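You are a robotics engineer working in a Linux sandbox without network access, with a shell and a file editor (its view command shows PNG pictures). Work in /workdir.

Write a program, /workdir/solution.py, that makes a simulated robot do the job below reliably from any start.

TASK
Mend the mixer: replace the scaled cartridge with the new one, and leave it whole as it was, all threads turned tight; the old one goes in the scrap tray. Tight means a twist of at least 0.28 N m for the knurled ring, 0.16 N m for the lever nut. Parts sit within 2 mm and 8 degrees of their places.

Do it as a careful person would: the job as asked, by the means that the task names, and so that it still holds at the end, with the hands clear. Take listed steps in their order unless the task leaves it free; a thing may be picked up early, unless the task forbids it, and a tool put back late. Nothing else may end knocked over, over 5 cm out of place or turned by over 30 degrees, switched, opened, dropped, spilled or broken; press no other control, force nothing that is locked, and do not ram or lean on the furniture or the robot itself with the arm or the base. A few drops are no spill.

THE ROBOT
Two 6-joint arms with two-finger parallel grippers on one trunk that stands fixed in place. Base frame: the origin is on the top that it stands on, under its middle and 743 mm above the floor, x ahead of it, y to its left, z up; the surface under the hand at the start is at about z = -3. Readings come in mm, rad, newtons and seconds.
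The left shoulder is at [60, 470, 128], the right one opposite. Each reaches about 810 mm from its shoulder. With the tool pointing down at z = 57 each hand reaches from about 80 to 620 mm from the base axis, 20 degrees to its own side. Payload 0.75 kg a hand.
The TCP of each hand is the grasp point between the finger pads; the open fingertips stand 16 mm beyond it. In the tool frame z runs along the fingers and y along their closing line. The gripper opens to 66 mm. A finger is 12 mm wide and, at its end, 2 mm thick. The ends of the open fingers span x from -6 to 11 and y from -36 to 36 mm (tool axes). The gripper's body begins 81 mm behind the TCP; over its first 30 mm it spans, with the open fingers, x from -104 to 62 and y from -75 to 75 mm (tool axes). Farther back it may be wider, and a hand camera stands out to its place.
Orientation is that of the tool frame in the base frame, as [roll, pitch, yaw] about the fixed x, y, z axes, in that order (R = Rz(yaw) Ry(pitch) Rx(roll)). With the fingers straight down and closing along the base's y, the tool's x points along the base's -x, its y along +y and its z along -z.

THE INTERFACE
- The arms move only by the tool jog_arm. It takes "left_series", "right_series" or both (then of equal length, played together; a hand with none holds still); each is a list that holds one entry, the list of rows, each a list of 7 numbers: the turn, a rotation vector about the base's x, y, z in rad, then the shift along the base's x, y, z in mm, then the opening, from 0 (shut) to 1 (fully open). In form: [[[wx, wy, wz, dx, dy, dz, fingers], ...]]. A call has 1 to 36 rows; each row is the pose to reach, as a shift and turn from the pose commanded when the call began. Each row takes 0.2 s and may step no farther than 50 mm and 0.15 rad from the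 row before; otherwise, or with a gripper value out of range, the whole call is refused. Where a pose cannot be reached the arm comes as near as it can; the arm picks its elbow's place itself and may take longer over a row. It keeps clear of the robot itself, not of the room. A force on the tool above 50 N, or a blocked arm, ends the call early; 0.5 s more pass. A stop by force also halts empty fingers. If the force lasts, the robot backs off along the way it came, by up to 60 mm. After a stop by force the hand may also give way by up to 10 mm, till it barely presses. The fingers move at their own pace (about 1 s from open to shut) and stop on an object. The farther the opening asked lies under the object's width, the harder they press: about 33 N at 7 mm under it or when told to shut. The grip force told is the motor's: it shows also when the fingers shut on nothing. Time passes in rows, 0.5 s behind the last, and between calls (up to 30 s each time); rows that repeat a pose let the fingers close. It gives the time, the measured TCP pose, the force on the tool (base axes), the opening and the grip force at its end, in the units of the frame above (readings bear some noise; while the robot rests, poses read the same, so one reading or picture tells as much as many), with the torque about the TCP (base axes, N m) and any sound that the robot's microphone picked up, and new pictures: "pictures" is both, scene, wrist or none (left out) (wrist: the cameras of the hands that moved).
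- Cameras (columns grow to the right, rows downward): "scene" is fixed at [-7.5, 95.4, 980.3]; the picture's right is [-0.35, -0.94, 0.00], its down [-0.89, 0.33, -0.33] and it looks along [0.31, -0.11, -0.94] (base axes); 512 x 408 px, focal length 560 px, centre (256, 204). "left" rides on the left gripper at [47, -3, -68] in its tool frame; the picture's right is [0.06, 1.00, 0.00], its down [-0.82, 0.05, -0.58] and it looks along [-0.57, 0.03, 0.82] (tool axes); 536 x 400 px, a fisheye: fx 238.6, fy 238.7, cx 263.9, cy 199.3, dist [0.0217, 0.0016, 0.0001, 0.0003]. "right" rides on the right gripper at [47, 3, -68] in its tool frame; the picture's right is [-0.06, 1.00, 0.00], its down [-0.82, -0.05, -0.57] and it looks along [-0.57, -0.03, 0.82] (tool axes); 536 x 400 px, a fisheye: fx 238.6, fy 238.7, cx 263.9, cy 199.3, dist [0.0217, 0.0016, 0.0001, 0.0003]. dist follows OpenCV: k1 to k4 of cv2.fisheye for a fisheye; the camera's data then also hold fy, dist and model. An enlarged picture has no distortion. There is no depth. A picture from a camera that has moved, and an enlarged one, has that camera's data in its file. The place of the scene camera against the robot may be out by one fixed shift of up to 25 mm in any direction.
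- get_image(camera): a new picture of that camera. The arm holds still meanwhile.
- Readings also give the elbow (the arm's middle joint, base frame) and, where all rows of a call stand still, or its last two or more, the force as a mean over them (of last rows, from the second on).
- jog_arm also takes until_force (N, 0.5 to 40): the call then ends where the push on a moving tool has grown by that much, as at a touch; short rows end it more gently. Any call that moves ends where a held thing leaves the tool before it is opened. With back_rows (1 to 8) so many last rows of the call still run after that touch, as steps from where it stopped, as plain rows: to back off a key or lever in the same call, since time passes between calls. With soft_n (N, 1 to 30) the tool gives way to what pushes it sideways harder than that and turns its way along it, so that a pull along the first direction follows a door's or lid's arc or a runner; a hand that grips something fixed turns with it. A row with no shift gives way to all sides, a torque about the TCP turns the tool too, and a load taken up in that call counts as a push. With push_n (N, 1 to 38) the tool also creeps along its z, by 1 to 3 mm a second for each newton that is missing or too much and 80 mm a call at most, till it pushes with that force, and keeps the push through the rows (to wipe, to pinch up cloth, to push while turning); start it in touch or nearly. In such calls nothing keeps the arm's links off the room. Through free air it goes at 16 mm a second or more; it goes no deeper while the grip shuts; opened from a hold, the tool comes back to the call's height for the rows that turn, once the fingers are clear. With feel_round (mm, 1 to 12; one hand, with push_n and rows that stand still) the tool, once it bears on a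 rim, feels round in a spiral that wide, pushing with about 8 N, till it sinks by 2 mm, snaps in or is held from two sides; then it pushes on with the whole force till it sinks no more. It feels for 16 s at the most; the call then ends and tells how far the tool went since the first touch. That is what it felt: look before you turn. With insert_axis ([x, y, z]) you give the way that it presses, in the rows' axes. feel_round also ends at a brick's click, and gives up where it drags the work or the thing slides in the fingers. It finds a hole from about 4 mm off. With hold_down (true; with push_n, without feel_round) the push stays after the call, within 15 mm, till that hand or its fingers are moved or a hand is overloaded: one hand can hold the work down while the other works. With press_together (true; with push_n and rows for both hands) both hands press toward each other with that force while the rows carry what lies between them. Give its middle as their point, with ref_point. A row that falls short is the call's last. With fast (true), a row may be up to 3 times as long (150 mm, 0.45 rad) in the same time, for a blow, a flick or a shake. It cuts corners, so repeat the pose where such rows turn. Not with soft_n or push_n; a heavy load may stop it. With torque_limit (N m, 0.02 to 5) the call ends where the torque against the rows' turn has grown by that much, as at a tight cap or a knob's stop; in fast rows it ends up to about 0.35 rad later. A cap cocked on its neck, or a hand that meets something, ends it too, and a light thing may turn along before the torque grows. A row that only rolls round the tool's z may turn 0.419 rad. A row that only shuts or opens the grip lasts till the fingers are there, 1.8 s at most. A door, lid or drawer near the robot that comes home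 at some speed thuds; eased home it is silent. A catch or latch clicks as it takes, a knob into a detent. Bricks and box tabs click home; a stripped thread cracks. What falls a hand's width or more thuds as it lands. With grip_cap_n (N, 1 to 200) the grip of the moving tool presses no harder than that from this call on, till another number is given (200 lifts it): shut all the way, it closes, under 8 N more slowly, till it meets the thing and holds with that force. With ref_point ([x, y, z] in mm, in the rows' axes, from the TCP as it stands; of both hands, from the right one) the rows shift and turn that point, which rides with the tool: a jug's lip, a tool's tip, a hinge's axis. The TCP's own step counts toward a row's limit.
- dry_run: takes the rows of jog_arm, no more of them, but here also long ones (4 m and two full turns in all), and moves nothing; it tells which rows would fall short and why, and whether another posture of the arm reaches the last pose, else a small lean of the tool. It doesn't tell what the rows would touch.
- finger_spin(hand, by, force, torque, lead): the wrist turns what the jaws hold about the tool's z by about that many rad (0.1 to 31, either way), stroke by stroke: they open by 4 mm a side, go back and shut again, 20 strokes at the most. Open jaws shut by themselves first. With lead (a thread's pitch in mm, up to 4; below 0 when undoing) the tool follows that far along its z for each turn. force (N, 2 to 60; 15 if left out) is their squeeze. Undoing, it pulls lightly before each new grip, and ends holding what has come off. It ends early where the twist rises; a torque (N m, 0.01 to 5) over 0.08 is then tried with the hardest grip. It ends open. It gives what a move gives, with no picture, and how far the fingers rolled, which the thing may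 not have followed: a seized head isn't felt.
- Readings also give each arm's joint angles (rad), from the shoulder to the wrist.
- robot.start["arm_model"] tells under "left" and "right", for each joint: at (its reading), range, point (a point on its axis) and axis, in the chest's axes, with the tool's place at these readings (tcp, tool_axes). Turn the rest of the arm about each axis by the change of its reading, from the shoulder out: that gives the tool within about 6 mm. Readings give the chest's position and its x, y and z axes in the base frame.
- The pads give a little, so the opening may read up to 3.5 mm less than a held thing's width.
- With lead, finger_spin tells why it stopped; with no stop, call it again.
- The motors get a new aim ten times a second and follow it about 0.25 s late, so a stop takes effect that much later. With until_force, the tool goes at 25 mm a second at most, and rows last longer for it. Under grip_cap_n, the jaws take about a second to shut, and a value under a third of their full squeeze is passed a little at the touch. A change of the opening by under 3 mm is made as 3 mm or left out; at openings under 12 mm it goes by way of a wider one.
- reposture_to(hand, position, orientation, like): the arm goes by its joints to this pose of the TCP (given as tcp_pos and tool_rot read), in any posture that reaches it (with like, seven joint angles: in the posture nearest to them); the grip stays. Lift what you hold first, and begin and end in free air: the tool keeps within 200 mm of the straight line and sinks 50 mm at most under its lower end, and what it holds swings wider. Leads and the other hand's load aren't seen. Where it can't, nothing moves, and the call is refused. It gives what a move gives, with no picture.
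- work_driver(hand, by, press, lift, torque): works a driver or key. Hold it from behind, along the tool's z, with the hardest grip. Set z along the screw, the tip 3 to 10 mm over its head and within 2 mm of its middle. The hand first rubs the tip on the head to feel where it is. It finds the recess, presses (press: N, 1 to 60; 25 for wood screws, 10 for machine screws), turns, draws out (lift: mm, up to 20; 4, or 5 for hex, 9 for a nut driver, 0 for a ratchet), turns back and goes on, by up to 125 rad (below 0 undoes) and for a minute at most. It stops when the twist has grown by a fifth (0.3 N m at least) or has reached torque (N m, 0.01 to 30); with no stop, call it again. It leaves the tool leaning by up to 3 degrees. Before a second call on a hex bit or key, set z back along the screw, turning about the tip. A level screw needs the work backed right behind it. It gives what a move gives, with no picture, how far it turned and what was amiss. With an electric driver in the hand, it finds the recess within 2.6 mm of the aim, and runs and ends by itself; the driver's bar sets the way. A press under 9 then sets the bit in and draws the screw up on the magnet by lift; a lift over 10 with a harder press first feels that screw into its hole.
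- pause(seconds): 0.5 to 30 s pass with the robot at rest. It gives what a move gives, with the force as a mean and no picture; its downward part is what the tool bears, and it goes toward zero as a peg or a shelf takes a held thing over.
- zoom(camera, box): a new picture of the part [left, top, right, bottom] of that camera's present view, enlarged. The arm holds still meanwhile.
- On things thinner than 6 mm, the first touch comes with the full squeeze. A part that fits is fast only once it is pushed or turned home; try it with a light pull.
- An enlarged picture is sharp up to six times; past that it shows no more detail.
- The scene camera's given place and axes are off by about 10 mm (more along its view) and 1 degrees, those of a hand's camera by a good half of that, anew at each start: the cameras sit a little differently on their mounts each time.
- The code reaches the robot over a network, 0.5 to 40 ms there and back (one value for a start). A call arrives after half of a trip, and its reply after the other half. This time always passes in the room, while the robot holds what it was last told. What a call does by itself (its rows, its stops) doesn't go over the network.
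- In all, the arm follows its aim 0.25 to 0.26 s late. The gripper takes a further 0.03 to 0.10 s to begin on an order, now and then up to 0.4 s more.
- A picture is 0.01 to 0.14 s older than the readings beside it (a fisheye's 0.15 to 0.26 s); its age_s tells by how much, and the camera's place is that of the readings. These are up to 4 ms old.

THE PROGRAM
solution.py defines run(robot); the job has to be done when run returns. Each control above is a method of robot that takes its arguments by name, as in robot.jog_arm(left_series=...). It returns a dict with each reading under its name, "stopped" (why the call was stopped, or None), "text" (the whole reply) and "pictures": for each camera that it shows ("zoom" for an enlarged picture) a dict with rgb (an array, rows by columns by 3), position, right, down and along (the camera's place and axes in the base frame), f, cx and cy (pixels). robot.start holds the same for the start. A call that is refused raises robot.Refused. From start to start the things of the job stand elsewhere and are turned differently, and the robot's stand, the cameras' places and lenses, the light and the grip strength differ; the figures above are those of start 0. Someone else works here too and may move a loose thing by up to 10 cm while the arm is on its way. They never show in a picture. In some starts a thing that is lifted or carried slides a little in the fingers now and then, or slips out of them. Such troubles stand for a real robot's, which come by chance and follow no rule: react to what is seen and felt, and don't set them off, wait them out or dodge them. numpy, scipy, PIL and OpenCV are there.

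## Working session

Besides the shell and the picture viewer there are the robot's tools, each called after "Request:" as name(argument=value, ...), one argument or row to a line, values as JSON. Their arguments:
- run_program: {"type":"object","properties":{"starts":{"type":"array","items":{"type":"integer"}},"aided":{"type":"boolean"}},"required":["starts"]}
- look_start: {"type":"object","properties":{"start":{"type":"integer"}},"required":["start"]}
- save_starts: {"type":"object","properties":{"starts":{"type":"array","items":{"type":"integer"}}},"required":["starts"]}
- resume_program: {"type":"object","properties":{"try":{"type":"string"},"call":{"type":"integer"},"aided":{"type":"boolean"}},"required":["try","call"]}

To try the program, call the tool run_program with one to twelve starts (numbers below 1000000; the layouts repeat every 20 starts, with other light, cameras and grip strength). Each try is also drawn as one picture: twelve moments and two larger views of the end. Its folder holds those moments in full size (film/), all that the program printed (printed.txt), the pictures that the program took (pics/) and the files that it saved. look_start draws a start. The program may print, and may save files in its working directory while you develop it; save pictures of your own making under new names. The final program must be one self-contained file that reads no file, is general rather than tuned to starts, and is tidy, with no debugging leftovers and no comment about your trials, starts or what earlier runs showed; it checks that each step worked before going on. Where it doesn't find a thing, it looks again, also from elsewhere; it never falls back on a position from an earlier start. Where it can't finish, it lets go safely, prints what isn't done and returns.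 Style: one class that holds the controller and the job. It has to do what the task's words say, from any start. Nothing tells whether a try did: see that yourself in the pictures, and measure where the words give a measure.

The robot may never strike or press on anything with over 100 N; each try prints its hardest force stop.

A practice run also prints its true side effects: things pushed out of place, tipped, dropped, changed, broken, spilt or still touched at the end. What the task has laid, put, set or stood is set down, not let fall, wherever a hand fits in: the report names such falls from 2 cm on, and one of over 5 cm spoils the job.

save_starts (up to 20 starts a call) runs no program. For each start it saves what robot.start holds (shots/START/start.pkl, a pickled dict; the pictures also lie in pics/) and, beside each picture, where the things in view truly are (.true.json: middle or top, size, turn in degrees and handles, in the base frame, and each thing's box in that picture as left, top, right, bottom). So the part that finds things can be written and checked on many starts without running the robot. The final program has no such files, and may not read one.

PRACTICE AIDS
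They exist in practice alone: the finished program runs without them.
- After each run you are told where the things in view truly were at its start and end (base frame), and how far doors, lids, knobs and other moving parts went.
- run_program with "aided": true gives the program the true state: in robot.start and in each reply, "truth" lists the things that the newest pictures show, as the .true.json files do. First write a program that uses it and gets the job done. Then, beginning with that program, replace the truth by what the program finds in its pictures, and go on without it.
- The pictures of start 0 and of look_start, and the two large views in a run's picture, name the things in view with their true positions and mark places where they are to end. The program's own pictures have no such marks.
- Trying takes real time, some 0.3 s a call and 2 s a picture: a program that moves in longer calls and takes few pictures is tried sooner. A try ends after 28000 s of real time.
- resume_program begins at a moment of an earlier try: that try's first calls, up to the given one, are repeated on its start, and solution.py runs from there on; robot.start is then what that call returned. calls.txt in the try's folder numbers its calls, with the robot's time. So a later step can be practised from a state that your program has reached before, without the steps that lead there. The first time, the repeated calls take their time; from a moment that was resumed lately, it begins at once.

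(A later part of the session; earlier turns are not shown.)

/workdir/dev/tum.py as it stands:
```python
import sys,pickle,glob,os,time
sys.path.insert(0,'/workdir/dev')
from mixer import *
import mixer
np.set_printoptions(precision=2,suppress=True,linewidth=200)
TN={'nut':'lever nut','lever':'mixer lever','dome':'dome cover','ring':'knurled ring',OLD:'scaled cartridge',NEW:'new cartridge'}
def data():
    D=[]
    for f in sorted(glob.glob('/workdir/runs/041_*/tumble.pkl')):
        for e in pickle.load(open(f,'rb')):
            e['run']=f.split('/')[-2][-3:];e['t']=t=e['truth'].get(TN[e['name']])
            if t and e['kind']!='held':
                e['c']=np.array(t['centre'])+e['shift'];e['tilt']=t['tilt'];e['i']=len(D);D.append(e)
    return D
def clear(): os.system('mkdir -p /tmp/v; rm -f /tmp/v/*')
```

```bash
cd /workdir && cat src/c_ctl.py
```

```text
# ---------------------------------------------------------------- the job

class Unfinished(Exception):
    """The job cannot go on."""


class Dropped(Unfinished):
    """A part has left the fingers."""


class MixerRepair:
    """Controls both arms and carries out the repair."""

    def __init__(self, robot):
        self.robot = robot
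        self.now = robot.start
        self.lens, self.arm, self.given_mount, self.mount, self.offset, self.drift = {}, {}, {}, {}, {}, {}
        self.aim, self.doubt, self.extra_sag, self.extra_play, self.opening = {}, {}, {}, {}, {}
        for hand in HANDS:
            model = robot.start["arm_model"][hand]
            self.arm[hand] = {
                "chest": np.array(robot.start["chest position"]),
                "at": np.array(model["at"])[JOINTS], "range": np.array(model["range"])[JOINTS],
                "axes": unit(np.array(model["axis"])[JOINTS]), "points": np.array(model["point"])[JOINTS],
                "tool": pose(orthonormal(model["tool_axes"]), model["tcp"])}
            self.lens[hand] = robot.start["pictures"][hand]
            self.given_mount[hand] = inverse(self.read_tool(hand)) @ given_pose(self.lens[hand])
            self.mount[hand] = self.given_mount[hand]
            self.offset[hand], self.drift[hand], self.opening[hand] = np.zeros(6), np.zeros(3), 1.0
            self.extra_sag[hand], self.extra_play[hand] = np.zeros(6), np.zeros(6)
            self.guess_aim(hand)
        self.mixer = self.tray = self.bare = self.clutter = None
        self.floor, self.places, self.tops, self.held = {}, {}, {}, {}
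        self.in_vain = {name: [] for name in PARTS}

    # ------------------------------------------------------------ where the tool is

    def read_tool(self, hand):
        return pose(Rotation.from_euler("xyz", self.now[hand + "_tool_rot"]).as_matrix(), self.now[hand + "_tcp_pos"])

    def joints(self, hand, read=None):
        """The motors' angles, taken from the read pose, which has more digits."""
        read = self.read_tool(hand) if read is None else read
        return joints_for(self.arm[hand], read, np.array(self.now[hand + "_joint angles"])[JOINTS])[0]

    def tool(self, hand, q=None):
        """The tool's true pose, now or at these angles of the motors."""
        q = self.joints(hand) if q is None else q
        return pose(at=self.drift[hand]) @ forward(self.arm[hand], q + self.offset[hand])[0]

    def shoulder(self, hand):
        """The point of the table that the arm swings about."""
        return self.arm[hand]["points"][0] * [1, 1, 0]

    def gap(self, hand):
        return self.now[hand + "_finger_gap"]

    def reach(self, hand, at):
        return level_distance(at, self.shoulder(hand))

    def within_reach(self, hand, m):
        """The pose, lowered as far as the arm's length makes it necessary."""
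        wrist = apply(m, -200 * Z) - self.drift[hand] - self.arm[hand]["chest"]
        return raised(m, min(np.sqrt(max(598 ** 2 - self.reach(hand, wrist) ** 2, 130 ** 2)) - wrist[2], 0))

    def outward(self, hand, at):
        """The tool's heading at this place when the last joint is in the middle of its range."""
        return bearing(at - self.shoulder(hand))

    def unwound(self, hand, m):
        middle = self.outward(hand, m[:3, 3])
        return middle + wrap(heading(m) - middle)

    # ------------------------------------------------------------ moving

    def dead_band(self, hand, q):
        """How far ahead of each joint its command rests, and by how much more it must lead to move it."""
        reach = abs(forward(self.arm[hand], q)[1][2])
        sag = np.array([0, 5.6 - 0.051 * reach[1], -0.03 * reach[2], 0, 0, 0])
        play = np.array([3, 0.03 * reach[1] - 1, 0.028 * reach[2], 2, 2, 4])
        return sag / 1000 + self.extra_sag[hand], np.maximum(play / 1000 + self.extra_play[hand], 0)

    def guess_aim(self, hand):
        """The commanded pose is not told: guess it, and let the next moves correct it."""
        q = self.joints(hand)
        self.aim[hand], self.doubt[hand] = forward(self.arm[hand], q + self.dead_band(hand, q)[0])[0], 0.75

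    def jog(self, hand, rows):
        """Play rows of a turn and a shift, and keep track of the commanded pose; tells whether all of them ran."""
        rows = [[*map(float, row), self.opening[hand]] for row in rows]
        self.now = self.robot.jog_arm(**{hand + "_series": [rows]})
        self.aim[hand] = changed(self.aim[hand], np.roll(rows[-1][:6], 3))
        if self.now["stopped"] or "out of reach" in self.now["text"]:
            self.guess_aim(hand)
            return False
        return True

    def follow(self, hand, path, load=None):
        """Lead the joints through these angles, bearing down with so many newtons.

        With no load given the tool is in free air, and what is left over corrects the dead bands.
        """
        held, side, aims = self.joints(hand), np.zeros(6), [self.aim[hand]]
        for q in path:
            moving = abs(q - held) > 0.001
            side, held = np.where(moving, np.sign(q - held), side), np.where(moving, q, held)
            sag, play = self.dead_band(hand, held)
            strain = -forward(self.arm[hand], held)[1][2] * (load or 0) * COMPLIANCE
            step = difference(forward(self.arm[hand], held + sag + side * play + strain)[0], aims[-1])
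            count = int(max(np.linalg.norm(step[:3]) / 48, np.linalg.norm(step[3:]) / 0.145)) + 1
            aims += [changed(aims[-1], step * (k + 1) / count) for k in range(count)]
        for k in range(1, len(aims), 30):
            if not self.jog(hand, [np.roll(difference(m, self.aim[hand]), 3) for m in aims[k:k + 30]]):
                return
        if load is None:
            left = np.clip(held - self.joints(hand), -0.06, 0.06)
            self.aim[hand] = changed(self.aim[hand], -self.doubt[hand] * forward(self.arm[hand], held)[1] @ left)
            left = np.clip(left, -0.012, 0.012)
            self.extra_sag[hand] = np.clip(self.extra_sag[hand] + 0.25 * left, -0.015, 0.015)
            self.extra_play[hand] = np.clip(self.extra_play[hand] + 0.08 * left * side, -0.005, 0.004)
            self.doubt[hand] = max(0.8 * self.doubt[hand], 0.4 * (abs(self.extra_sag[hand]).max() > 0.014))

    def path(self, hand, q, goal, speed=28.0):
        """The motors' angles on the straight way from these to a true pose, by so many mm a row at the most."""
        start, offset = self.tool(hand, q), self.offset[hand]
        arm = dict(self.arm[hand], range=self.arm[hand]["range"] + offset[:, None] + [0.05, -0.05])
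        roll = self.unwound(hand, goal) - self.unwound(hand, start)
        lean = rotvec(turn(-Z * roll) @ goal[:3, :3] @ start[:3, :3].T)
        shift = goal[:3, 3] - start[:3, 3]
        count = 3 + int(1.3 * max(np.linalg.norm(shift) / speed, (abs(roll) + np.linalg.norm(lean)) / 0.11))
        share, path = np.linspace(0, 1, count + 1)[1:], [q]
        for s in share - 0.25 * np.sin(2 * np.pi * share) / (2 * np.pi):
            m = self.within_reach(hand, pose(turn(Z * roll * s) @ turn(lean * s) @ start[:3, :3], start[:3, 3] + shift * s))
            path.append(joints_for(arm, pose(at=-self.drift[hand]) @ m, path[-1] + offset)[0] - offset)
        return path[1:]

    def move(self, hand, goal, speed=28.0, load=None):
        self.follow(hand, self.path(hand, self.joints(hand), goal, speed), load)

    def can_lean(self, hand, m):
        """Whether the arm gets into this pose from above without straightening its wrist or meeting a joint's end."""
        over, path = raised(m, HIGH - m[2, 3]), [self.joints(hand)]
        for goal in (unleaned(over), over, m):
            path += self.path(hand, path[-1], goal)
        return np.min(path, 0)[4] > 0.4 and close(m, self.tool(hand, path[-1]))

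    def settle(self, hand, goal, within=0.5, height=1.0, point=Z * TIP, tries=14):
        """Correct the tool till a point that rides with it is at its goal, with as few joints as will do."""
        limits = np.array([within, within, height, 0.012, 0.012, 0.014])

        def excess(miss):
            return max(np.linalg.norm(part) for part in np.split(miss / limits, [2, 3, 5]))
        for _ in range(tries):
            now, q = self.tool(hand), self.joints(hand)
            miss = np.r_[apply(goal, point) - apply(now, point), difference(goal, now)[3:]]
            if excess(miss) < 1:
                return True
            jac = forward(self.arm[hand], q + self.offset[hand])[1]
            jac[:3] += np.cross(jac[3:].T, now[:3, :3] @ point).T
            for used in ([3, 4, 5], [0, 3, 4, 5], [0, 2, 3, 4, 5], [0, 1, 2, 3, 4, 5]):
                step = np.zeros(6)
                step[used] = np.linalg.lstsq(jac[:, used] / limits[:, None], miss / limits, rcond=None)[0]
                if excess(miss - jac @ step) < 0.75:
                    break
            self.follow(hand, [q + step * s for s in (0.6, 0.9, 1)])
        return False

    def roll(self, hand, angle, rise=0.0):
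        """Turn the last joint alone, anticlockwise as seen from above; gives how far it went."""
        before, count = self.joints(hand)[5], int(abs(angle) / 0.41) + 1
        row = np.r_[-self.aim[hand][:3, 2] * angle, Z * rise] / count
        self.jog(hand, [row * (k + 1) for k in range(count)])
        return (self.joints(hand)[5] - before) * np.sign(self.arm[hand]["axes"][5, 2])

    def fingers(self, hand, gap):
        self.opening[hand] = float(np.clip(gap / OPENING, 0, 1))
        self.jog(hand, [np.zeros(6)] * 2)

    # ------------------------------------------------------------ looking

    def with_pose(self, hand, pic):
        """The picture with its camera's true pose, and the motors' angles when it was taken."""
        q = self.joints(hand, given_pose(pic) @ inverse(self.given_mount[hand]))
        tool = self.tool(hand, q)
        return dict(pic, pose=tool @ self.mount[hand], tool=tool, gap=self.gap(hand), joints=q, held=self.held.get(hand))

    def wide(self, hand):
        self.rest()
        return self.with_pose(hand, self.robot.get_image(camera=hand)["pictures"][hand])

    def close_up(self, hand, points, margin=6):
        """An enlarged picture that holds these points."""
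        self.rest()
        pixels = project(self.lens[hand], apply(inverse(self.tool(hand) @ self.mount[hand]), points))
        size = np.array(self.lens[hand]["rgb"].shape[1::-1])
        low = np.clip(pixels.min(0) - margin, 0, size - 20)
        high = np.clip(pixels.max(0) + margin, low + 20, size)
        box = [int(v) for v in (*low, *high)]
        return self.with_pose(hand, self.robot.zoom(camera=hand, box=box)["pictures"]["zoom"])

    def rest(self):
        self.now = self.robot.pause(seconds=0.5)

    # ------------------------------------------------------------ calibration

    def calibrate_camera(self, hand):
        """Find how the camera sits on the hand from the outline of the fingers."""
        shots = []
        for gap in (24, 54):
            self.fingers(hand, gap)
            shots.append((self.close_up(hand, apply(self.tool(hand), finger_outline(gap)[0]), 18), self.gap(hand)))
        self.fingers(hand, OPENING)
        mount, share = fit_mount(shots, self.given_mount[hand])
        if share > 0.5:
            self.mount[hand] = mount

    def plate_corners(self):
        return apply(self.mixer, [[x * PLATE[0], y * PLATE[1], PLATE[2]] for x in (-1, 1) for y in (-1, 1)])

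    def fit_arm(self, hand, views, mount):
        """Fit the joints' offsets and the camera's mount to views of the mixer, whose place the left arm settles."""
        marks = np.array([[0, 0, 0], [0, 0, DISC_HEIGHT], [0, 80, 0]])
        tips = apply(inverse(mount), [[0, -30, TIP], [0, 30, TIP]])
        trust = 1 if hand == "left" else 0.3

        def misses(x):
            camera, mixer = nudge(mount, x[6:12]), nudge(self.mixer, np.r_[0, 0, x[12:]])
            seen = [apply(forward(self.arm[hand], q + x[:6] / 100)[0] @ camera @ m, marks) - apply(mixer, marks)
                    for q, m in views]
            return np.r_[np.ravel(seen) * trust, np.ravel(apply(camera, tips) - apply(mount, tips)) * 3,
                         x[:3] / 1.5, x[3:6] / 8, x[6:9] / 0.6, x[12:] * [10, 0.05, 0.05, 0.3] * (hand == "right")]
        x = least_squares(misses, np.r_[self.offset[hand] * 100, np.zeros(10)], loss="soft_l1", f_scale=0.5).x
        self.offset[hand], self.mount[hand] = x[:6] / 100, nudge(mount, x[6:12])
        mixer = nudge(self.mixer, np.r_[0, 0, x[12:]])
        if hand == "left":
            self.mixer = mixer
        self.drift[hand] = self.mixer[:3, 3] - mixer[:3, 3]

    def calibration_poses(self, hand):
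        if hand == "left":
            return [self.mixer @ pointing_down(at, yaw) for *at, yaw in (
                (0, 0, 245, 0), (0, 0, 215, 0), (0, 0, 215, -1.6), (-10, 0, 215, -3.1), (-40, 20, 250, -2.6),
                (30, 60, 260, 0.5), (50, -20, 225, 0), (0, -45, 225, -0.5), (0, 0, 200, 0))]
        shoulder, poses = self.shoulder(hand), []
        ahead = min(bearing(self.mixer[:3, 3] - shoulder), 1.15)
        for reach, swing, height, yaw in ((450, 0, 290, 0), (480, 0, 220, 0.2), (470, -0.25, 270, -0.2),
                                          (380, 0, 230, 0), (500, 0.05, 240, -0.2)):
            at = shoulder + turn(Z * (ahead + swing)) @ X * reach + Z * height
            poses.append(pointing_down(at, bearing(self.mixer[:3, 3] - at) + yaw))
        return poses

    def calibrate_arm(self, hand):
        """Look at the mixer from several poses, to learn how the arm's readings err."""
        views, mount = [], self.mount[hand]
        for k in range(len(self.calibration_poses(hand))):
            self.move(hand, self.calibration_poses(hand)[k])
            for span in (10, 30) if views else (30, 60):
                nut = apply(self.mixer, circle(14, DISC_HEIGHT)[0])
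                pic = self.close_up(hand, np.vstack([self.plate_corners(), nut]), span)
                seen = fit_mixer(pic, inverse(pic["pose"]) @ self.mixer, span)
                if seen is not None:
                    views.append((pic["joints"], seen))
                    self.fit_arm(hand, views, mount)
                    break
        if len(views) < (4 if hand == "left" else 1):
            raise Unfinished(f"the {hand} hand could not make out the mixer")
        self.floor[hand] = self.mixer[2, 3] - 1

    def find_mixer(self):
        for x, y in ((200, 140), (300, 200), (200, 300), (150, 60)):
            self.move("left", pointing_down([x, y, 300]))
            self.mixer = spot_plate(self.wide("left"))
            if self.mixer is not None:
                return
        raise Unfinished("the mixer was not found")
```

Request:
resume_program(
  try="040_start305",
  call=570,
  aided=true,
)

```text
start 305: the program ran to its end; ended at 873 s after 35 calls; force stops 0; side effects: none; picture: runs/048_start305/film.png
truly, at the start (base frame, mm): new cartridge middle [273.0, -53.0, 42.0], turned -56.0 degrees; mixer lever middle [288.0, 76.0, 139.0], turned -85.0 degrees; dome cover middle [321.0, 79.0, 117.0], turned -85.0 degrees; lever nut middle [321.0, 79.0, 153.0], turned 29.0 degrees; scrap tray top [459.0, -159.0, 3.0], turned -158.0 degrees; leaflet middle [547.0, 210.0, 131.0], turned -84.0 degrees; scrap tray middle [459.0, -159.0, 14.0], turned -158.0 degrees
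truly, at the end (base frame, mm): new cartridge middle [320.0, 79.0, 112.0], turned -86.0 degrees; mixer lever middle [207.0, 216.0, 9.0], turned -78.0 degrees; knurled ring middle [132.0, 114.0, 8.0], turned 7.0 degrees; dome cover middle [356.0, 298.0, 9.0], turned -178.0 degrees; scaled cartridge middle [443.0, -175.0, 46.0], turned -105.0 degrees; scrap tray top [460.0, -158.0, 3.0], turned -158.0 degrees; leaflet middle [547.0, 210.0, 131.0], turned -84.0 degrees; scrap tray middle [460.0, -158.0, 14.0], turned -158.0 degrees
FAILED Unfinished('there is no room to grip the ring')
```

```bash
cd /workdir && ls runs/048_start305 && tail -50 runs/048_start305/log.txt | cut -c1-220; cat dev/exp_rec.py; cat dev/drive.py
```

```text
calls.txt
film
film.png
hist.pkl
log.txt
moves.txt
pics
pics.pkl
printed.txt
solution.py
> pick left ring
 [570] best_grasp left ring [132.5 107.4   1.1]@180/0 -> (-1.12, 0) 
 [576] look_for left ring [132.5 107.4   1.1]@180/0 15 -> (0.95, [132.3 107.1   1.1]@-0/0) 
 [579] look_for left ring [132.3 107.1   1.1]@-0/0 15 -> (0.95, [132.1 107.2   1.1]@0/0) 
 [581] grip left ring [132.1 107.2   1.1]@0/0 -> True tip [-185.9   48.7    9.5] tilt [-0.2  0.1] yaw -68.5 gap 39.9 grip 32.8 F [1.3, -4.0, 2.9] Tz 0.04 held [-0.1  0.  26.7] pitch -0.2
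[583] pick left ring -> True 
> set_down left aside
 [583] plan_spot left (aside) -> (aside, [132.  108.    1.1], -0.37) 
 [587] spot_is_as_known left aside [132.  108.    1.1] -> True 
   seen [ 0.   0.2 26.8] pitch 0.0 dyaw 0.0 score 0.93
 [590] look_at_held left -> True  held [-0.1  0.  26.7] pitch -0.2
 [598] press left [131.8 108.1  15.8]@-21/180 -> 11.66 tip [-185.4   49.5    9.2] tilt [-0.1 -0.2] yaw -25.7 gap 39.9 grip 32.9 F [0.1, 2.7, 14.0] Tz 0.05
 [600] release left -> None tip [-184.9   49.5    9.2] tilt [-0.2 -0.4] yaw -25.6 gap 54.9 grip 0.1 F [0.7, -2.4, -0.2] Tz 0.02
 [603] look_for left ring [132.  107.7   0.6]@43/0 15 -> (0.93, [132.3 107.8   0.9]@-0/0) 
[603] set_down left aside -> aside 
[605] look_for left ring [132.  107.7   0.6]@43/0 15 -> (0.93, [132.3 107.8   0.9]@-0/0) 
Traceback (most recent call last):
  File "solution.py", line 9, in run
    yaw,lean=job.best_grasp(h,'dome' if name=='lever' else name,upright(at))
             ~~~~~~~~~~~~~~^^^^^^^^^^^^^^^^^^^^^^^^^^^^^^^^^^^^^^^^^^^^^^^^^
  File "/workdir/dev/drive.py", line 18, in g
    try: r=f(self,*a,**k)
           ~^^^^^^^^^^^^^
  File "/workdir/dev/mixer.py", line 1249, in best_grasp
    raise Unfinished(f"there is no room to grip the {name}")
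mixer.Unfinished: there is no room to grip the ring

import sys; sys.path.insert(0,'/workdir/dev')
from drive import *
from tum import TN
def go(robot,cp,names):
    job=restore(robot,cp,Dev);job.in_vain={n:[] for n in PARTS};t0=time.time()
    job.robot.get_image(camera='scene')
    for h in HANDS: job.guess_aim(h)
    try:
        for name in PARTS:
            t=job.robot.truth.get(TN[name])
            if t: job.places[name]=upright(np.array(t['centre'])*[1,1,0])
        for name in names: job.search('left',name)
        for name in names:
            log('#',name)
            try:
                if name==OLD: job.scrap()
                else:
                    for k in range(3):
                        try: job.fetch(name);job.set_down('left','aside');break
                        except Dropped: print('dropped',job.robot.n);job.recover(name)
                job.go_home('left');job.robot.get_image(camera='scene');print(job.robot.n,tr(job,TN[name])[:70])
            except Unfinished as e:
                print(job.robot.n,name,repr(e));log(traceback.format_exc())
                for h in HANDS: job.withdraw(h)
            checkpoint(job,name[:3])
    except Exception as e:
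        log(traceback.format_exc());print('FAILED',repr(e))
    finally:
        flush();pickle.dump(PICS,open('pics.pkl','wb'));pickle.dump(job.robot.hist,open('hist.pkl','wb'));log('real',round(time.time()-t0))
"""Runs the job's steps with logging, pictures and checkpoints."""
from harness import *
import harness
def brief(v):
    if isinstance(v,np.ndarray): return f"{v[:3,3].round(1)}@{np.degrees(heading(v)):.0f}/{np.degrees(np.arccos(np.clip(v[2,2],-1,1))):.0f}" if v.shape==(4,4) else str(v.round(1))
    if isinstance(v,(tuple,list)): return '('+', '.join(brief(a) for a in v)+')'
    if isinstance(v,(float,np.floating)): return f'{v:.2f}'
    return str(v)
DEPTH=[0];PICS=[];TW=[]
def flush():
    if TW: log(' '*DEPTH[0]+'  rolls',' '.join(TW));TW.clear()
def traced(name,enter=False):
    f=getattr(MixerRepair,name)
    def g(self,*a,**k):
        flush()
        if enter: log(' '*DEPTH[0]+f'> {name}',*map(brief,a))
        DEPTH[0]+=1
        try: r=f(self,*a,**k)
        finally: DEPTH[0]-=1
        flush();h=a[0] if a and isinstance(a[0],str) and a[0] in HANDS else 'left';ex=''
        if name in('press','grip','release','tighten'): ex=rel(self,h)
        if name in('look_at_held','grip') and h in self.held: m=self.held[h][1];ex+=f' held {m[:3,3].round(1)} pitch {np.degrees(m[0,2]):.1f}'
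        log(' '*DEPTH[0]+f'[{self.robot.n}] {name}',*map(brief,a),'->',brief(r),ex);return r
    return g
class Dev(MixerRepair):
    def with_pose(s,hand,pic):
        p=MixerRepair.with_pose(s,hand,pic);PICS.append(dict(n=s.robot.n,hand=hand,pic=p,mixer=s.mixer,truth=copy.deepcopy(s.robot.truth)));return p
    def roll(s,hand,angle,*a,**k):
        r=MixerRepair.roll(s,hand,angle,*a,**k)
        if hand in s.held: TW.append(('*' if abs(angle)>.3 else '')+f"{round(100*s.twist())}")
        return r
    def move(s,hand,goal,speed=28.,load=None,**k):
        r=MixerRepair.move(s,hand,goal,speed,load)
        if s.mixer is not None: print(s.robot.n,hand,load if load is None else round(load),rel(s,hand),file=MOVES,flush=True)
        return r
MOVES=open('moves.txt','w')
for n in 'look_for press grip release look_at_held best_grasp plan_spot spot_is_as_known feel_foot tighten'.split(): setattr(Dev,n,traced(n))
for n in 'search pick hand_over set_down unscrew draw_out lower_onto screw_on push_home recover'.split(): setattr(Dev,n,traced(n,True))
_fh=mixer.find_held
def fh(pic,name,held):
    m,sc=_fh(pic,name,held);log(' '*DEPTH[0]+f' seen {m[:3,3].round(1)} pitch {np.degrees(m[0,2]):.1f} dyaw {np.degrees(difference(m,held)[5]):.1f} score {sc:.2f}');return m,sc
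mixer.find_held=fh
_fr=mixer.find_resting
def fr(pic,name,around,span):
    r=_fr(pic,name,around,span);PICS[-1].update(name=name,around=around,span=span,found=r,used=pic)
    if not np.any(around): log(' '*DEPTH[0]+' in other hand',brief(r))
    return r
mixer.find_resting=fr
_rec=Dev.recover
def tell(job):
    job.robot.get_image(camera='scene')
    for n,t in job.robot.truth.items():
        if n not in('leaflet',): log('   TRUTH',tr(job,n))
def rec(s,name):
    tell(s);checkpoint(s,f'drop{s.robot.n}');return _rec(s,name)
Dev.recover=rec
_st=MixerRepair.settle
def st(s,hand,*a,**k):
    n=s.robot.n;r=_st(s,hand,*a,**k)
    if s.robot.n-n>6: log(' '*DEPTH[0]+f'[{s.robot.n}] settle took',s.robot.n-n,r,rel(s,hand),'sag',(s.extra_sag[hand]*1000).round(1),'play',(s.extra_play[hand]*1000).round(1))
    return r
Dev.settle=st
def drive(robot,cp=None,last=99,cls=Dev):
    t0=time.time()
    job=restore(robot,cp,cls) if cp else cls(Spy(robot))
    try:
        for k,(what,step) in enumerate(job.steps()):
            if k<job.__dict__.get('done',0) or k>last: continue
            log('#',k,what);step();job.done=k+1;checkpoint(job,str(k))
            if k==0:
                log('mixer',brief(job.mixer),'new',brief(job.places[NEW]),'tray',brief(job.tray),'offs',*[np.degrees(job.offset[h]).round(1) for h in HANDS],job.drift['right'].round(1))
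        job.withdraw('left');job.withdraw('right')
        print('done in',round(time.time()-t0))
    except Exception as e:
        log(traceback.format_exc());print('FAILED',what,repr(e));tell(job);checkpoint(job,'fail')
    finally:
        flush();pickle.dump(PICS,open('pics.pkl','wb'));pickle.dump(job.robot.hist,open('hist.pkl','wb'));log('real',round(time.time()-t0))
    return job
def profile(job,name,foot,top=0.55,seq=((1,16),(-1,40),(1,16))):
    job.grip_on_mixer(name,foot,job.outward('left',job.mixer[:3,3]))
    for sign,n in seq:
        out=[]
        for k in range(n):
            MixerRepair.roll(job,'left',sign*0.04);out.append(f"{np.degrees(heading(job.tool('left'))):.0f}:{round(100*job.twist())}")
            if job.twist()>top: break
        print(name,sign,' '.join(out))
```

```bash
cd /workdir && cat src/b_vis.py src/b_wparts.py
```

```text
# ---------------------------------------------------------------- the fingers and the mixer

FINGER_OUTLINE = np.array([[12.05, 12, -6.9], [7.7, 1.55, 16], [7.7, 0, 16], [-2.42, 0, 16.2], [-15.64, 3.68, -20]])
PLATE = np.array([55.1, 80.1, 8.4])
DISC_RADIUS, DISC_HEIGHT = 7.4, 161.8
HANDLE, HANDLE_WIDTH = np.array([-65.0, 0, 139]), 19.0


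def finger_outline(gap):
    """Points, tangents and outward directions of both fingers' silhouettes, in the tool's axes."""
    points, along, outward = [], [], []
    corners = FINGER_OUTLINE + Y * (gap / 2 - 0.07)
    for i, count, out in ((0, 14, X + Y), (2, 8, -Y), (3, 16, -Y)):
        share = np.linspace(0, 1, count + 2)[1:-1, None]
        for mirror in ([1, 1, 1], [1, -1, 1]):
            points.append((corners[i] + (corners[i + 1] - corners[i]) * share) * mirror)
            along.append(np.tile(unit(corners[i + 1] - corners[i]) * mirror, (count, 1)))
            outward.append(np.tile(out * mirror, (count, 1)))
    return np.vstack(points), np.vstack(along), np.vstack(outward)


def fit_mount(shots, given):
    """The camera's pose on the tool, from (picture, finger gap) pairs, and the share of edges that agree."""
    grays = [np.log(smooth(pic).mean(2) + 10) for pic, _ in shots]
    shifts = np.concatenate([grid(12, 1.0) + Z * z for z in np.arange(-14, 14.1, 1.5)]) @ given[:3, :3].T
    score = 0
    for (pic, gap), gray in zip(shots, grays):
        points, along, outward = (a[::2] for a in finger_outline(gap))
        normals = outline(pic, inverse(given), points, along, outward)[1]
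        pixels = project(pic, apply(inverse(given), points - shifts[:, None]))
        soft = cv2.GaussianBlur(gray, (0, 0), 3)
        rise = sample(soft, pixels + 6 * normals) - sample(soft, pixels - 6 * normals)
        score = score + np.clip(np.nan_to_num(rise), -0.7, 0.7).sum(1)
    x = np.r_[0, 0, 0, shifts[score.argmax()] @ given[:3, :3]]
    for reach in (12, 6, 3):
        found = []
        for (pic, gap), gray in zip(shots, grays):
            points, along, outward = finger_outline(gap)
            pixels, normals = outline(pic, inverse(nudge(given, x)), points, along, outward)
            edges, strength = find_edges(gray, pixels, normals, reach)
            edges = find_edges(np.exp(gray), edges, normals, 2)[0]
            found.append((pic, *(a[strength > 0.04] for a in (points, edges, normals))))

        def misses(x):
            m = inverse(nudge(given, x))
            return np.concatenate([((project(pic, apply(m, p)) - e) * n).sum(1) for pic, p, e, n in found]
                                  + [x[:3] / 3, x[3:] / 30])
        fit = least_squares(misses, x, loss="soft_l1", f_scale=reach / 6)
        x = fit.x
    return nudge(given, x), (abs(fit.fun[:-6]) < 1).sum() / (len(points) * len(shots))


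def plate_outline(eye, count=28):
    """Points, tangents and outward directions of the base plate's rim that the mixer does not hide."""
    points, outward = [], []
    for out in (X, -X, Y, -Y):
        half, side = abs(out) @ PLATE, np.cross(Z, out)
        slant = unit(np.array([max(half - 1 - eye @ out, 0), eye[2] - PLATE[2]]))
        length = np.linspace(-1, 1, count)[:, None] * (abs(side) @ PLATE - 4)
        points.append(out * (half - 1 + slant[1]) + Z * (PLATE[2] - 1 + slant[0]) + side * length)
        outward.append(np.tile(out, (count, 1)))
    points, outward = np.vstack(points), np.vstack(outward)
    x, y, z = np.moveaxis(points + (eye - points) * np.linspace(0, 150 / eye[2], 30)[:, None, None], -1, 0)
    seen = ~((np.hypot(x, y) < 27) | ((x < 0) & (x > -130) & (abs(y) < 16) & (z > 40))).any(0)
    return points[seen], np.cross(Z, outward[seen]), outward[seen]


def plate_edges(pic, m, reach):
    points, along, outward = plate_outline(inverse(m)[:3, 3])
    pixels, normals = outline(pic, m, points, along, outward)
    scale = pic["f"] / np.linalg.norm(m[:3, 3])
    edges, strength = find_edges(blueness(smooth(pic)), pixels, normals, max(2, reach * scale))
    good = (strength > max(0.008, 0.3 * np.percentile(strength, 70))) & in_sight(pic, apply(pic["pose"] @ m, points))
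    return points[good], edges[good], normals[good] / scale


def search_plate(pic, m, span):
    """The plate's pose, shifted and turned in its own plane to where its rim shows best."""
    points, _, outward = plate_outline(inverse(m)[:3, 3], 14)
    blue = blueness(smooth(pic, 1.2 * pic["f"] / np.linalg.norm(m[:3, 3])))
    shifts, best = grid(span, 1.5), (-np.inf, m)
    for yaw in np.radians(np.linspace(-1, 1, 7) * span / 4):
        for lift in np.linspace(-1, 1, 3) * span / 3:
            trial = m @ upright(Z * lift, yaw)
            outer, inner = (sample(blue, project(pic, apply(trial, points + k * outward + shifts[:, None])))
                            for k in (2.5, -2.5))
            score = np.clip(np.nan_to_num(outer - inner), -0.12, 0.12).sum(1)
            if score.max() > best[0]:
                best = score.max(), trial @ pose(at=shifts[score.argmax()])
    return best[1]


def search_circle(pic, m, radius, height, span):
    """The level shift and the scale at which a circle lies best on edges, and how well (0 to 1)."""
    gray = smooth(pic, 1.0).mean(2)
    slope = np.dstack([cv2.Sobel(gray, -1, 1, 0), cv2.Sobel(gray, -1, 0, 1)]) / 8
    shifts, best = grid(span, 0.3), (-1, None, None)
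    for scale in (0.92, 0.96, 1, 1.04, 1.08):
        points, along, outward = circle(radius * scale, height, 32)
        normals = outline(pic, m, points, along, outward)[1]
        g = sample(slope, project(pic, apply(m, points + shifts[:, None])))
        score = np.nan_to_num((g * normals).sum(-1) ** 2 / ((g * g).sum(-1) + 4)).mean(1)
        if score.max() > best[0]:
            best = score.max(), shifts[score.argmax()], scale
    return best


def fit_mixer(pic, m, span):
    """The whole mixer's pose in the camera's axes, from its plate and the disc on its nut, or None."""
    m = search_plate(pic, m, span)
    score, shift, scale = search_circle(pic, m, DISC_RADIUS, DISC_HEIGHT, min(span, 20))
    if score < 0.7:
        return None
    points, along, outward = circle(DISC_RADIUS * scale, DISC_HEIGHT)
    pixels, normals = outline(pic, m, points + shift, along, outward)
    disc = (circle(DISC_RADIUS, DISC_HEIGHT)[0], find_edges(smooth(pic), pixels, normals, 3)[0],
            normals * np.linalg.norm(m[:3, 3]) / pic["f"])
    for reach in (5, 2.5, 1.5):
        points, edges, normals = (np.vstack(a) for a in zip(plate_edges(pic, m, reach), disc))
        fit = least_squares(lambda x: ((project(pic, apply(nudge(m, x), points)) - edges) * normals).sum(1),
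                            np.zeros(6), loss="soft_l1" if reach > 3 else "cauchy", f_scale=reach / 6)
        m = nudge(m, fit.x)
    return m if (abs(fit.fun[:-48]) < 0.5).sum() > 40 else None


# ---------------------------------------------------------------- the parts

OLD, NEW = "old cartridge", "new cartridge"


def mirrored(lines, *mirrors):
    lines = np.array(lines, float).reshape(-1, 2, 3)
    for mirror in mirrors:
        lines = np.concatenate([lines, lines * mirror])
    return lines


# Each part in its own axes, with the origin in the middle of its foot.
#   rims: radius, height, rounding, side (1 outer, -1 hole), face (1 top, -1 underside); below: those seen only from below
#   lines: straight edges, which tell how it is turned; solids: radius, from height, to height, the widest first
#   seat: its foot's height on the mixer; grip: the fingertips' height on it; width: the gap when it is held
#   ledge: a finger gap at which the fingertips land on it, and the height of that face
#   entry: its foot's height where it is clear of the mixer, where it meets it and where it cannot fall off
#   tilts: by how many degrees it may be tipped over when it has fallen
#   thread: pitch, the least turns from start to tight, the twist asked for, the twist aimed at, the last steps
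CARTRIDGE = {
    "rims": [(17.5, 30, 0.5, 1, 1), (13, 52.8, 1.5, 1, 1), (17.5, 3.4, 0.5, 1, -1), (13, 30, 0, 1, -1)],
    "below": [(17.3, 0, 0.5, 1, -1)],
    "lines": mirrored([[6.5, 1.15, 52.8], [10.5, 1.15, 52.8], [4.3, 0.5, 72.1], [4.3, 3.5, 72.1],
                       [0.5, 4.3, 72.1], [3.5, 4.3, 72.1]], [1, -1, 1], [-1, 1, 1]),
    "solids": [(17.5, 0, 30), (12.8, 30, 52), (5.3, 52, 70), (3, 70, 85)],
    "seat": 70.5, "grip": 40.5, "width": 24.9, "ledge": (17, 52.7), "entry": (124, 108, 100), "tilts": (14, 80, 90, 100)}
PARTS = {
    "nut": {
        "rims": [(7.4, 15.1, 0, 1, 1), (11.8, 14.8, 2.5, 1, 1), (11.8, 0.3, 0.5, 1, -1)], "below": [(4.2, 0, 0, -1, -1)],
        "lines": mirrored([]), "solids": [(12, 0, 15)],
        "seat": 146.7, "grip": 4.3, "width": 22.8, "ledge": (13, 15), "entry": (172, 157, 153.2), "tilts": (30, 90, 150, 180),
        "thread": (1.0, 3.7, 0.16, 0.29, 0.1)},
    "lever": {
        "rims": [(3.35, 17, 0.3, -1, 1), (23.6, 13.5, 0.5, 1, 1)], "below": [(23.6, 0, 0.5, 1, -1)],
        "lines": mirrored([[-30, 9.4, 12.3], [-84, 9, 20.8], [-88, 1, 21.4], [-88, 7, 21.4]], [1, -1, 1]),
        "lines below": mirrored([[-30, 9.8, 8.7], [-84, 9.1, 17.2], [-87.4, 1, 17.7], [-87.4, 7, 17.7], [5.1, 0.7, 0],
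                                 [5.1, 4, 0], [-5.1, 0.7, 0], [-5.1, 4, 0], [-4.1, 5.1, 0], [4.1, 5.1, 0]], [1, -1, 1]),
        "solids": [(24, 0, 17)],
        "seat": 129.7, "grip": 4.5, "width": 47.4, "ledge": (20, 17), "entry": (172, 157, 135), "tilts": (12, 168, 180)},
    "dome": {
        "rims": [(12.2, 20.6, 0.5, -1, 1), (23.8, 20.4, 10, 1, 1), (23.7, 0.3, 0.5, 1, -1)],
        "below": [(21.8, 0, 0, -1, -1), (12.6, 18.5, 0, -1, -1)], "lines": mirrored([]), "solids": [(24, 0, 21)],
        "seat": 108.4, "grip": 3.8, "width": 47.0, "ledge": (25, 20.6), "entry": (172, 121, 114), "tilts": (14, 166, 180)},
    "ring": {
        "rims": [(20.25, 18.2, 0.5, 1, 1), (13.4, 18, 0.5, -1, 1), (20, 7.3, 0.5, 1, -1)],
        "below": [(17.6, 0, 0.5, 1, -1), (13.4, 0.7, 0.5, -1, -1)], "lines": mirrored([]), "solids": [(20.3, 7.3, 18), (17.5, 0, 7.3)],
        "seat": 100.6, "grip": 10.8, "width": 40.0, "ledge": (31, 18), "entry": (172, 121, 114), "tilts": (17, 65, 90, 163, 180),
        "thread": (1.5, 2.75, 0.28, 0.46, 0.06)},
    OLD: CARTRIDGE,
    NEW: CARTRIDGE}


def rim_edges(rims, eye):
    edges = []
    for radius, height, rounding, side, face in rims:
        points, along, outward = circle(radius - side * rounding, height - face * rounding, 40 if radius > 5 else 20)
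        sideways, upward = ((eye - points) * outward).sum(1) * side, (eye - points)[:, 2] * face
        skyline, crease = (sideways * upward < 0) & ((side > 0) | (upward > 0)), (sideways > 0) & (upward > 0)
        normal = unit(np.where(skyline, np.abs([upward, sideways]), 1).T)
        points = points + rounding * (normal[:, :1] * outward * side + normal[:, 1:] * Z * face)
        edges.append(np.stack([points, along, outward])[:, skyline | crease & (rounding < 1)])
    return np.concatenate(edges, 1)


def line_edges(lines, spacing=4.0):
    edges = [np.zeros((3, 0, 3))]
    for start, end in lines:
        points = np.linspace(start, end, 3 + int(np.linalg.norm(end - start) / spacing))
        along = np.broadcast_to(unit(end - start), points.shape)
        edges.append(np.stack([points, along, np.cross(Z, along)]))
    return np.concatenate(edges, 1)


def flanks(solids, eye):
    """The lines along which a part's round sides are seen against what lies behind them."""
    sides = [(turn(Z * (bearing(eye) + sign * np.arccos(radius / np.hypot(*eye[:2])))) @ X * radius, low, high)
             for radius, low, high in solids for sign in (-1, 1)]
    return [(side + Z * (low + 2), side + Z * (high - 2)) for side, low, high in sides]


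def hull(shape):
    """Points all round a part, in its own axes."""
    return np.vstack([circle(radius, height, 16)[0] for radius, *heights in shape["solids"] for height in heights]
                     + [line_edges(shape["lines"])[0]])


def centre(name, m):
    """The middle of the widest portion of a part at pose m."""
    return apply(m, Z * np.mean(PARTS[name]["solids"][0][1:]))


def lowest(name, m):
    return apply(m, hull(PARTS[name]))[:, 2].min()


def way_up(m):
    """1 for a part that stands, 0 for one on its side and -1 for one on its head."""
    return int(m[2, 2] > 0.7) - int(m[2, 2] < -0.7)


def alike(name, a, b, limit):
    """Whether two poses of a part are within so many mm, and call for the same grip."""
    return (level_distance(centre(name, a), centre(name, b)) < limit and a[:3, 2] @ b[:3, 2] > 0.9
            and (name != "lever" or abs(wrap(heading(a) - heading(b))) < 0.15))


def tumbled(name, slant=True):
    """The poses in which a fallen part may rest above the origin, with or without those that need something to lean on."""
    shape, poses = PARTS[name], []
    for tilt in shape["tilts"]:
        count = 1 if tilt == 180 else 8 if abs(tilt - 90) > 45 else 48 if shape is CARTRIDGE else 24
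        for k in range(count if slant or tilt % 90 == 0 else 0):
            m = pose(turn(Z * 2 * np.pi * k / count) @ turn(Y * np.radians(tilt)))
            poses.append(pose(m[:3, :3], -np.r_[centre(name, m)[:2], apply(m, hull(shape)[:32])[:, 2].min()]))
    return poses


def part_edges(pic, shape, m, lines=True):
    """Points, tangents and outward directions of those edges of a part at pose m that the picture can show."""
    eye = apply(inverse(m), pic["pose"][:3, 3])
    elevation = unit(eye)[2]
    edges = [rim_edges(shape["rims"] + shape["below"] * int(elevation < 0.6), eye)]
    if abs(elevation) < 0.7:
        edges.append(line_edges(flanks(shape["solids"], eye), 2.5))
    if lines and abs(elevation) > 0.6:
        edges.append(line_edges(shape["lines"] if elevation > 0 else shape.get("lines below", [])))
    edges = np.concatenate(edges, 1)
    x, y, z = np.moveaxis(edges[0] + unit(eye - edges[0]) * np.arange(0, 100, 2)[:, None, None], -1, 0)
    seen = in_sight(pic, apply(m, edges[0]))
    for radius, low, high in shape["solids"]:
        depth = np.min([radius - np.hypot(x, y), z - low, high - z], 0)
        seen &= (depth[1:] < 0).all(0) | (depth[0] > -0.6) & (len(shape["solids"]) == 1)
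    return edges[:, seen]


def edge_field(pic, sigma):
    """The direction of the edge at each pixel, as a doubled angle's cosine and sine that fade where there is none."""
    colours = np.log(smooth(pic, sigma) + 15)
    gx, gy = cv2.Sobel(colours, -1, 1, 0), cv2.Sobel(colours, -1, 0, 1)
    xx, yy, xy = (gx * gx).sum(2), (gy * gy).sum(2), (gx * gy).sum(2)
    floor = max(4 * np.percentile(xx + yy, 40), (0.15 / sigma) ** 2)
    return np.dstack([xx - yy, 2 * xy]) / (xx + yy + floor)[..., None]


def edge_scores(pic, field, m, edges, shifts=np.zeros((1, 3))):
    """How well (up to 1) these edges of a part at pose m lie on the picture's, for each shift in its axes."""
    m = inverse(pic["pose"]) @ m
    nx, ny = outline(pic, m, *edges)[1].T
    found = np.nan_to_num(sample(field, project(pic, apply(m, edges[0] + shifts[:, None]))))
    return (found[..., 0] * (nx * nx - ny * ny) + found[..., 1] * 2 * nx * ny).sum(1) / max(len(nx), 20)


def pixels_per_mm(pic, at):
    return pic["f"] / max(apply(inverse(pic["pose"]), at)[2], 40)


def best_turn(pic, shape, m):
    """The pose turned about its own axis to where the part's straight edges show best."""
    field = edge_field(pic, max(0.7 * pixels_per_mm(pic, m[:3, 3]), 1))
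    trials = [m @ upright((0, 0, 0), yaw) for yaw in np.radians(np.arange(0, 360, 1.5))]
    return max(trials, key=lambda t: edge_scores(pic, field, t, line_edges(shape["lines"]), grid(0.6, 0.6)).max())


def refine_part(pic, shape, m, slack):
    """The pose fitted to the edges, as far as its slack (see nudge) lets it; and how well it then lies on them."""
    start, x, scale = m, np.zeros(6), pixels_per_mm(pic, apply(m, Z * shape["grip"]))
    colours = np.sqrt(smooth(pic) + 5)
    for reach in (1.6, 0.9, 0.5):
        edges = part_edges(pic, shape, m)
        if edges.shape[1] < 20:
            return m, 0.0
        pixels, normals = outline(pic, inverse(pic["pose"]) @ m, *edges)
        found, strength = find_edges(colours, pixels, normals, max(reach * scale, 1.5))
        weight = np.minimum(strength / (np.median(strength) + 1e-6), 1) / scale

        def misses(x):
            pixels = project(pic, apply(inverse(pic["pose"]) @ slack(start, x), edges[0]))
            return np.r_[((pixels - found) * normals).sum(1) * weight, x / 30, x[2] * (len(shape["lines"]) == 0)]
        x = least_squares(misses, x, loss="cauchy", f_scale=reach / 4).x
        m = slack(start, x)
    return m, edge_scores(pic, edge_field(pic, max(0.3 * scale, 1)), m, edges)[0]


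def on_table(m, x):
    return nudge(m, x * [0, 0, 3, 1, 1, 0])


def fallen(m, x):
    return raised(changed(nudge(m, x * [2, 2, 3, 0, 0, 0]), np.r_[x[3:5], np.zeros(4)]), 4 * np.tanh(x[5] / 20))


def has_colour_of(pic, name, m):
    """Tells the new cartridge, which is bluer than the table, from the old one."""
    if PARTS[name] is not CARTRIDGE:
        return True
    inner = apply(m, circle(10.5, 52.8 if way_up(m) else 15)[0])
    inner, outer = (blueness(top_view(pic, points)) for points in (inner, m[:3, 3] + circle(45, 0)[0]))
    inner, outer = inner[~np.isnan(inner)], outer[~np.isnan(outer)]
    if len(inner) == 0 or len(outer) == 0:
        return False
    return (np.median(inner) > max(np.percentile(outer, 75), 0.05)) == (name == NEW)


def candidates(pic, name, rests, around, span):
    """Poses within so many mm of a point at which a part may be resting in one of these ways, the likeliest first."""
    field = edge_field(pic, max(0.7 * pixels_per_mm(pic, around), 1))
    shifts, found = grid(15, 1.25), []
    for tile in grid(15 * np.ceil(span / 15 - 1), 30):
        for rest in rests:
            m = pose(at=around + tile) @ rest
            edges = part_edges(pic, PARTS[name], m, lines=False)
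            if edges.shape[1] > 30:
                scores = edge_scores(pic, field, m, edges[:, ::2], shifts @ m[:3, :3])
                found.append((scores.max(), pose(at=shifts[scores.argmax()]) @ m))
    return (m for score, m in sorted(found, key=lambda f: -f[0]) if score > 0.3 and has_colour_of(pic, name, m))


def find_resting(pic, name, around, span):
    """How sure it is that a part rests within so many mm of a point, and its pose."""
    shape, fits = PARTS[name], [(0, None)]
    for rests, slack in (([pose()], on_table), (tumbled(name), fallen)):
        for m in islice(candidates(pic, name, rests, around, span), 10):
            if len(shape["lines"]) and way_up(m):
                m = best_turn(pic, shape, m)
            m, score = refine_part(pic, shape, m, slack)
            fits.append((score - 0.12 * (slack is fallen and way_up(m) > 0), m))
    return max(fits, key=itemgetter(0))


def find_held(pic, name, held):
    """The pose in the tool's axes of a part between the fingers, which may have slid and swung from the given one."""
    shape, tool = PARTS[name], pic["tool"]

    def in_fingers(m, x):
        return nudge(tool, x * [0.1, 1, 0, 1, 0.3, 1]) @ inverse(tool) @ nudge(m, x * [0, 0, 3, 0, 0, 0])
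    field = edge_field(pic, 0.6 * pixels_per_mm(pic, tool[:3, 3]))
    slides = grid(10, 0.8)[:, [0, 2, 1]]
    starts = []
    for swing in np.radians(sorted(np.arange(-24, 25, 4), key=abs)):
        m = tool @ pose(turn(Y * swing), Z * 10) @ pose(at=-Z * 10) @ held
        shifts = slides @ tool[:3, :3].T @ m[:3, :3]
        scores = edge_scores(pic, field, m, part_edges(pic, shape, m), shifts)
        scores -= 0.005 * np.linalg.norm(slides, axis=1) + 0.15 * abs(swing)
        starts.append((scores.max(), m @ pose(at=shifts[scores.argmax()])))
    fits = [refine_part(pic, shape, m, in_fingers) for m in (tool @ held, starts[0][1], max(starts, key=itemgetter(0))[1])]
    m, score = max(fits, key=itemgetter(1))
    return inverse(tool) @ m, score


# ---------------------------------------------------------------- room to move

TRAY = np.array([80.0, 60.0, 30.0])
TRAY_FLOOR = 4.0
HAND_BLOCKS = ((25, 62, 15, 70), (-40, 40, 75, 92), (-135, 0, 35, 95))


def rectangle(half, height):
    """Points along the sides of a level rectangle."""
    corners = np.array([[1, 1], [1, -1], [-1, -1], [-1, 1], [1, 1]]) * half[:2]
    points = np.vstack([np.linspace(a, b, 2 + int(np.linalg.norm(b - a) / 7)) for a, b in zip(corners, corners[1:])])
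    return np.c_[points, np.full(len(points), height)]


def column(radius, heights):
    return np.vstack([circle(radius, height, int(radius))[0] for height in heights])


MIXER_HULL = np.vstack([rectangle(PLATE, PLATE[2]), rectangle(PLATE - 9, 5), rectangle(PLATE - 18, 5), column(24, (40, 75, 108)),
                        rectangle([50, 13], 88) - 74 * X, rectangle([50, 13], 64) - 74 * X])
POST_HULL = np.vstack([column(58, [50]), column(45, [90]), column(28, range(100, 500, 50))])
SHOULDER_HULL = column(85, (70, 110, 150))


def level_distance(a, b):
    return np.linalg.norm((np.asarray(a) - b)[..., :2], axis=-1)


def overlap(obstacles, m, gap, margin, carried=None):
    """By how much a tool at pose m must rise to keep a margin from these points. Carried: points in its axes."""
    x, y, z = apply(inverse(m), obstacles[level_distance(obstacles, m[:3, 3]) < 150 * (1 + np.hypot(*m[:2, 2])) + margin]).T
    side = abs(y) - gap / 2 - margin
    finger = np.max([(side - 2) / 0.45, (-x - 3 - margin) / 0.42, (x - 8 - margin) / 0.3, 0 * x], 0)
    underside = np.where((side < 26) & (abs(x) < 30 + margin), np.minimum(finger, 55), np.inf)
    for low, high, half, above in HAND_BLOCKS:
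        below = (x > low - margin) & (x < high + margin) & (abs(y) < half + margin)
        underside[below] = np.minimum(underside[below], above)
    if carried is not None and len(x):
        below = level_distance(np.c_[x, y][:, None], carried[:, :2]).min(1) < margin + 4
        underside[below] = TIP - carried[:, 2].max()
    return np.max(TIP - z - underside, initial=-1000) + margin / 2


def grasp_pose(name, m, yaw, lean):
    """The tool's pose for gripping a part that rests at m."""
    pads = apply(m, Z * (PARTS[name]["grip"] + PAD))
    pads[2] = max(pads[2], lowest(name, m) + PAD + 3.5 + 4 * abs(lean))
    return pointing_down(pads, yaw, lean) @ pose(at=Z * (PAD - TIP))


def placing_pose(name, held, at, yaw):
    """The tool's pose that rests a held part on a point, as upright as the table lets the hand lean."""
    corners = [[x, 0, TIP - above] for *ends, _, above in HAND_BLOCKS for x in ends]
    needed = np.arctan2(held[0, 2], -held[2, 2]) if held[2, 2] < 0.7 else -np.arcsin(held[0, 2])
    for lean in np.linspace(np.clip(needed, -1.1, 0.8), 0, 20):
        m = pointing_down((0, 0, 0), yaw, lean)
        if apply(m, corners)[:, 2].min() > lowest(name, m @ held) + 12:
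            break
    return pose(at=at - np.r_[(m @ held)[:2, 3], lowest(name, m @ held)]) @ m


def approach(name, grasp):
    """The pose, well clear of the part, from which the tool goes straight to a grasp."""
    return pose(at=Z * (hull(PARTS[name])[:, 2].max() - PARTS[name]["grip"] + 18) - grasp[:3, 2] * [120, 120, 0]) @ grasp


def sits_well(name, held):
    """Whether a part is held straight enough to be fitted."""
    return (held[2, 2] < 0 and abs(held[0, 3]) < 3.5 and abs(held[2, 3] - TIP - PARTS[name]["grip"]) < 4
            and (abs(held[0, 2]) < 0.13 and abs(held[1, 0]) < 0.3 if name == "lever" else abs(held[0, 2]) < 0.09))


def spot_tray(pics):
    """The pose of the scrap tray's rim, or None."""
    views = [top_view(pic, TABLE + Z * TRAY[2]) for pic in pics]
    seen = np.sum([~np.isnan(colours[..., 0]) for colours in views], 0)
    red = np.sum([is_red(colours) for colours in views], 0)
    return spot_rectangle((2 * red - seen) / np.maximum(seen, 1), TRAY, 0)


def tray_is_filled(pic, tray):
    """Whether something as large as a cartridge hides a part of the tray's floor."""
    cells = grid(TRAY[0], 2)
    colours = top_view(pic, apply(tray, cells[(abs(cells) < TRAY - 10).all(1)] + Z * TRAY_FLOOR))
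    return (~np.isnan(colours[:, 0]) & ~is_red(colours)).sum() > 120
```

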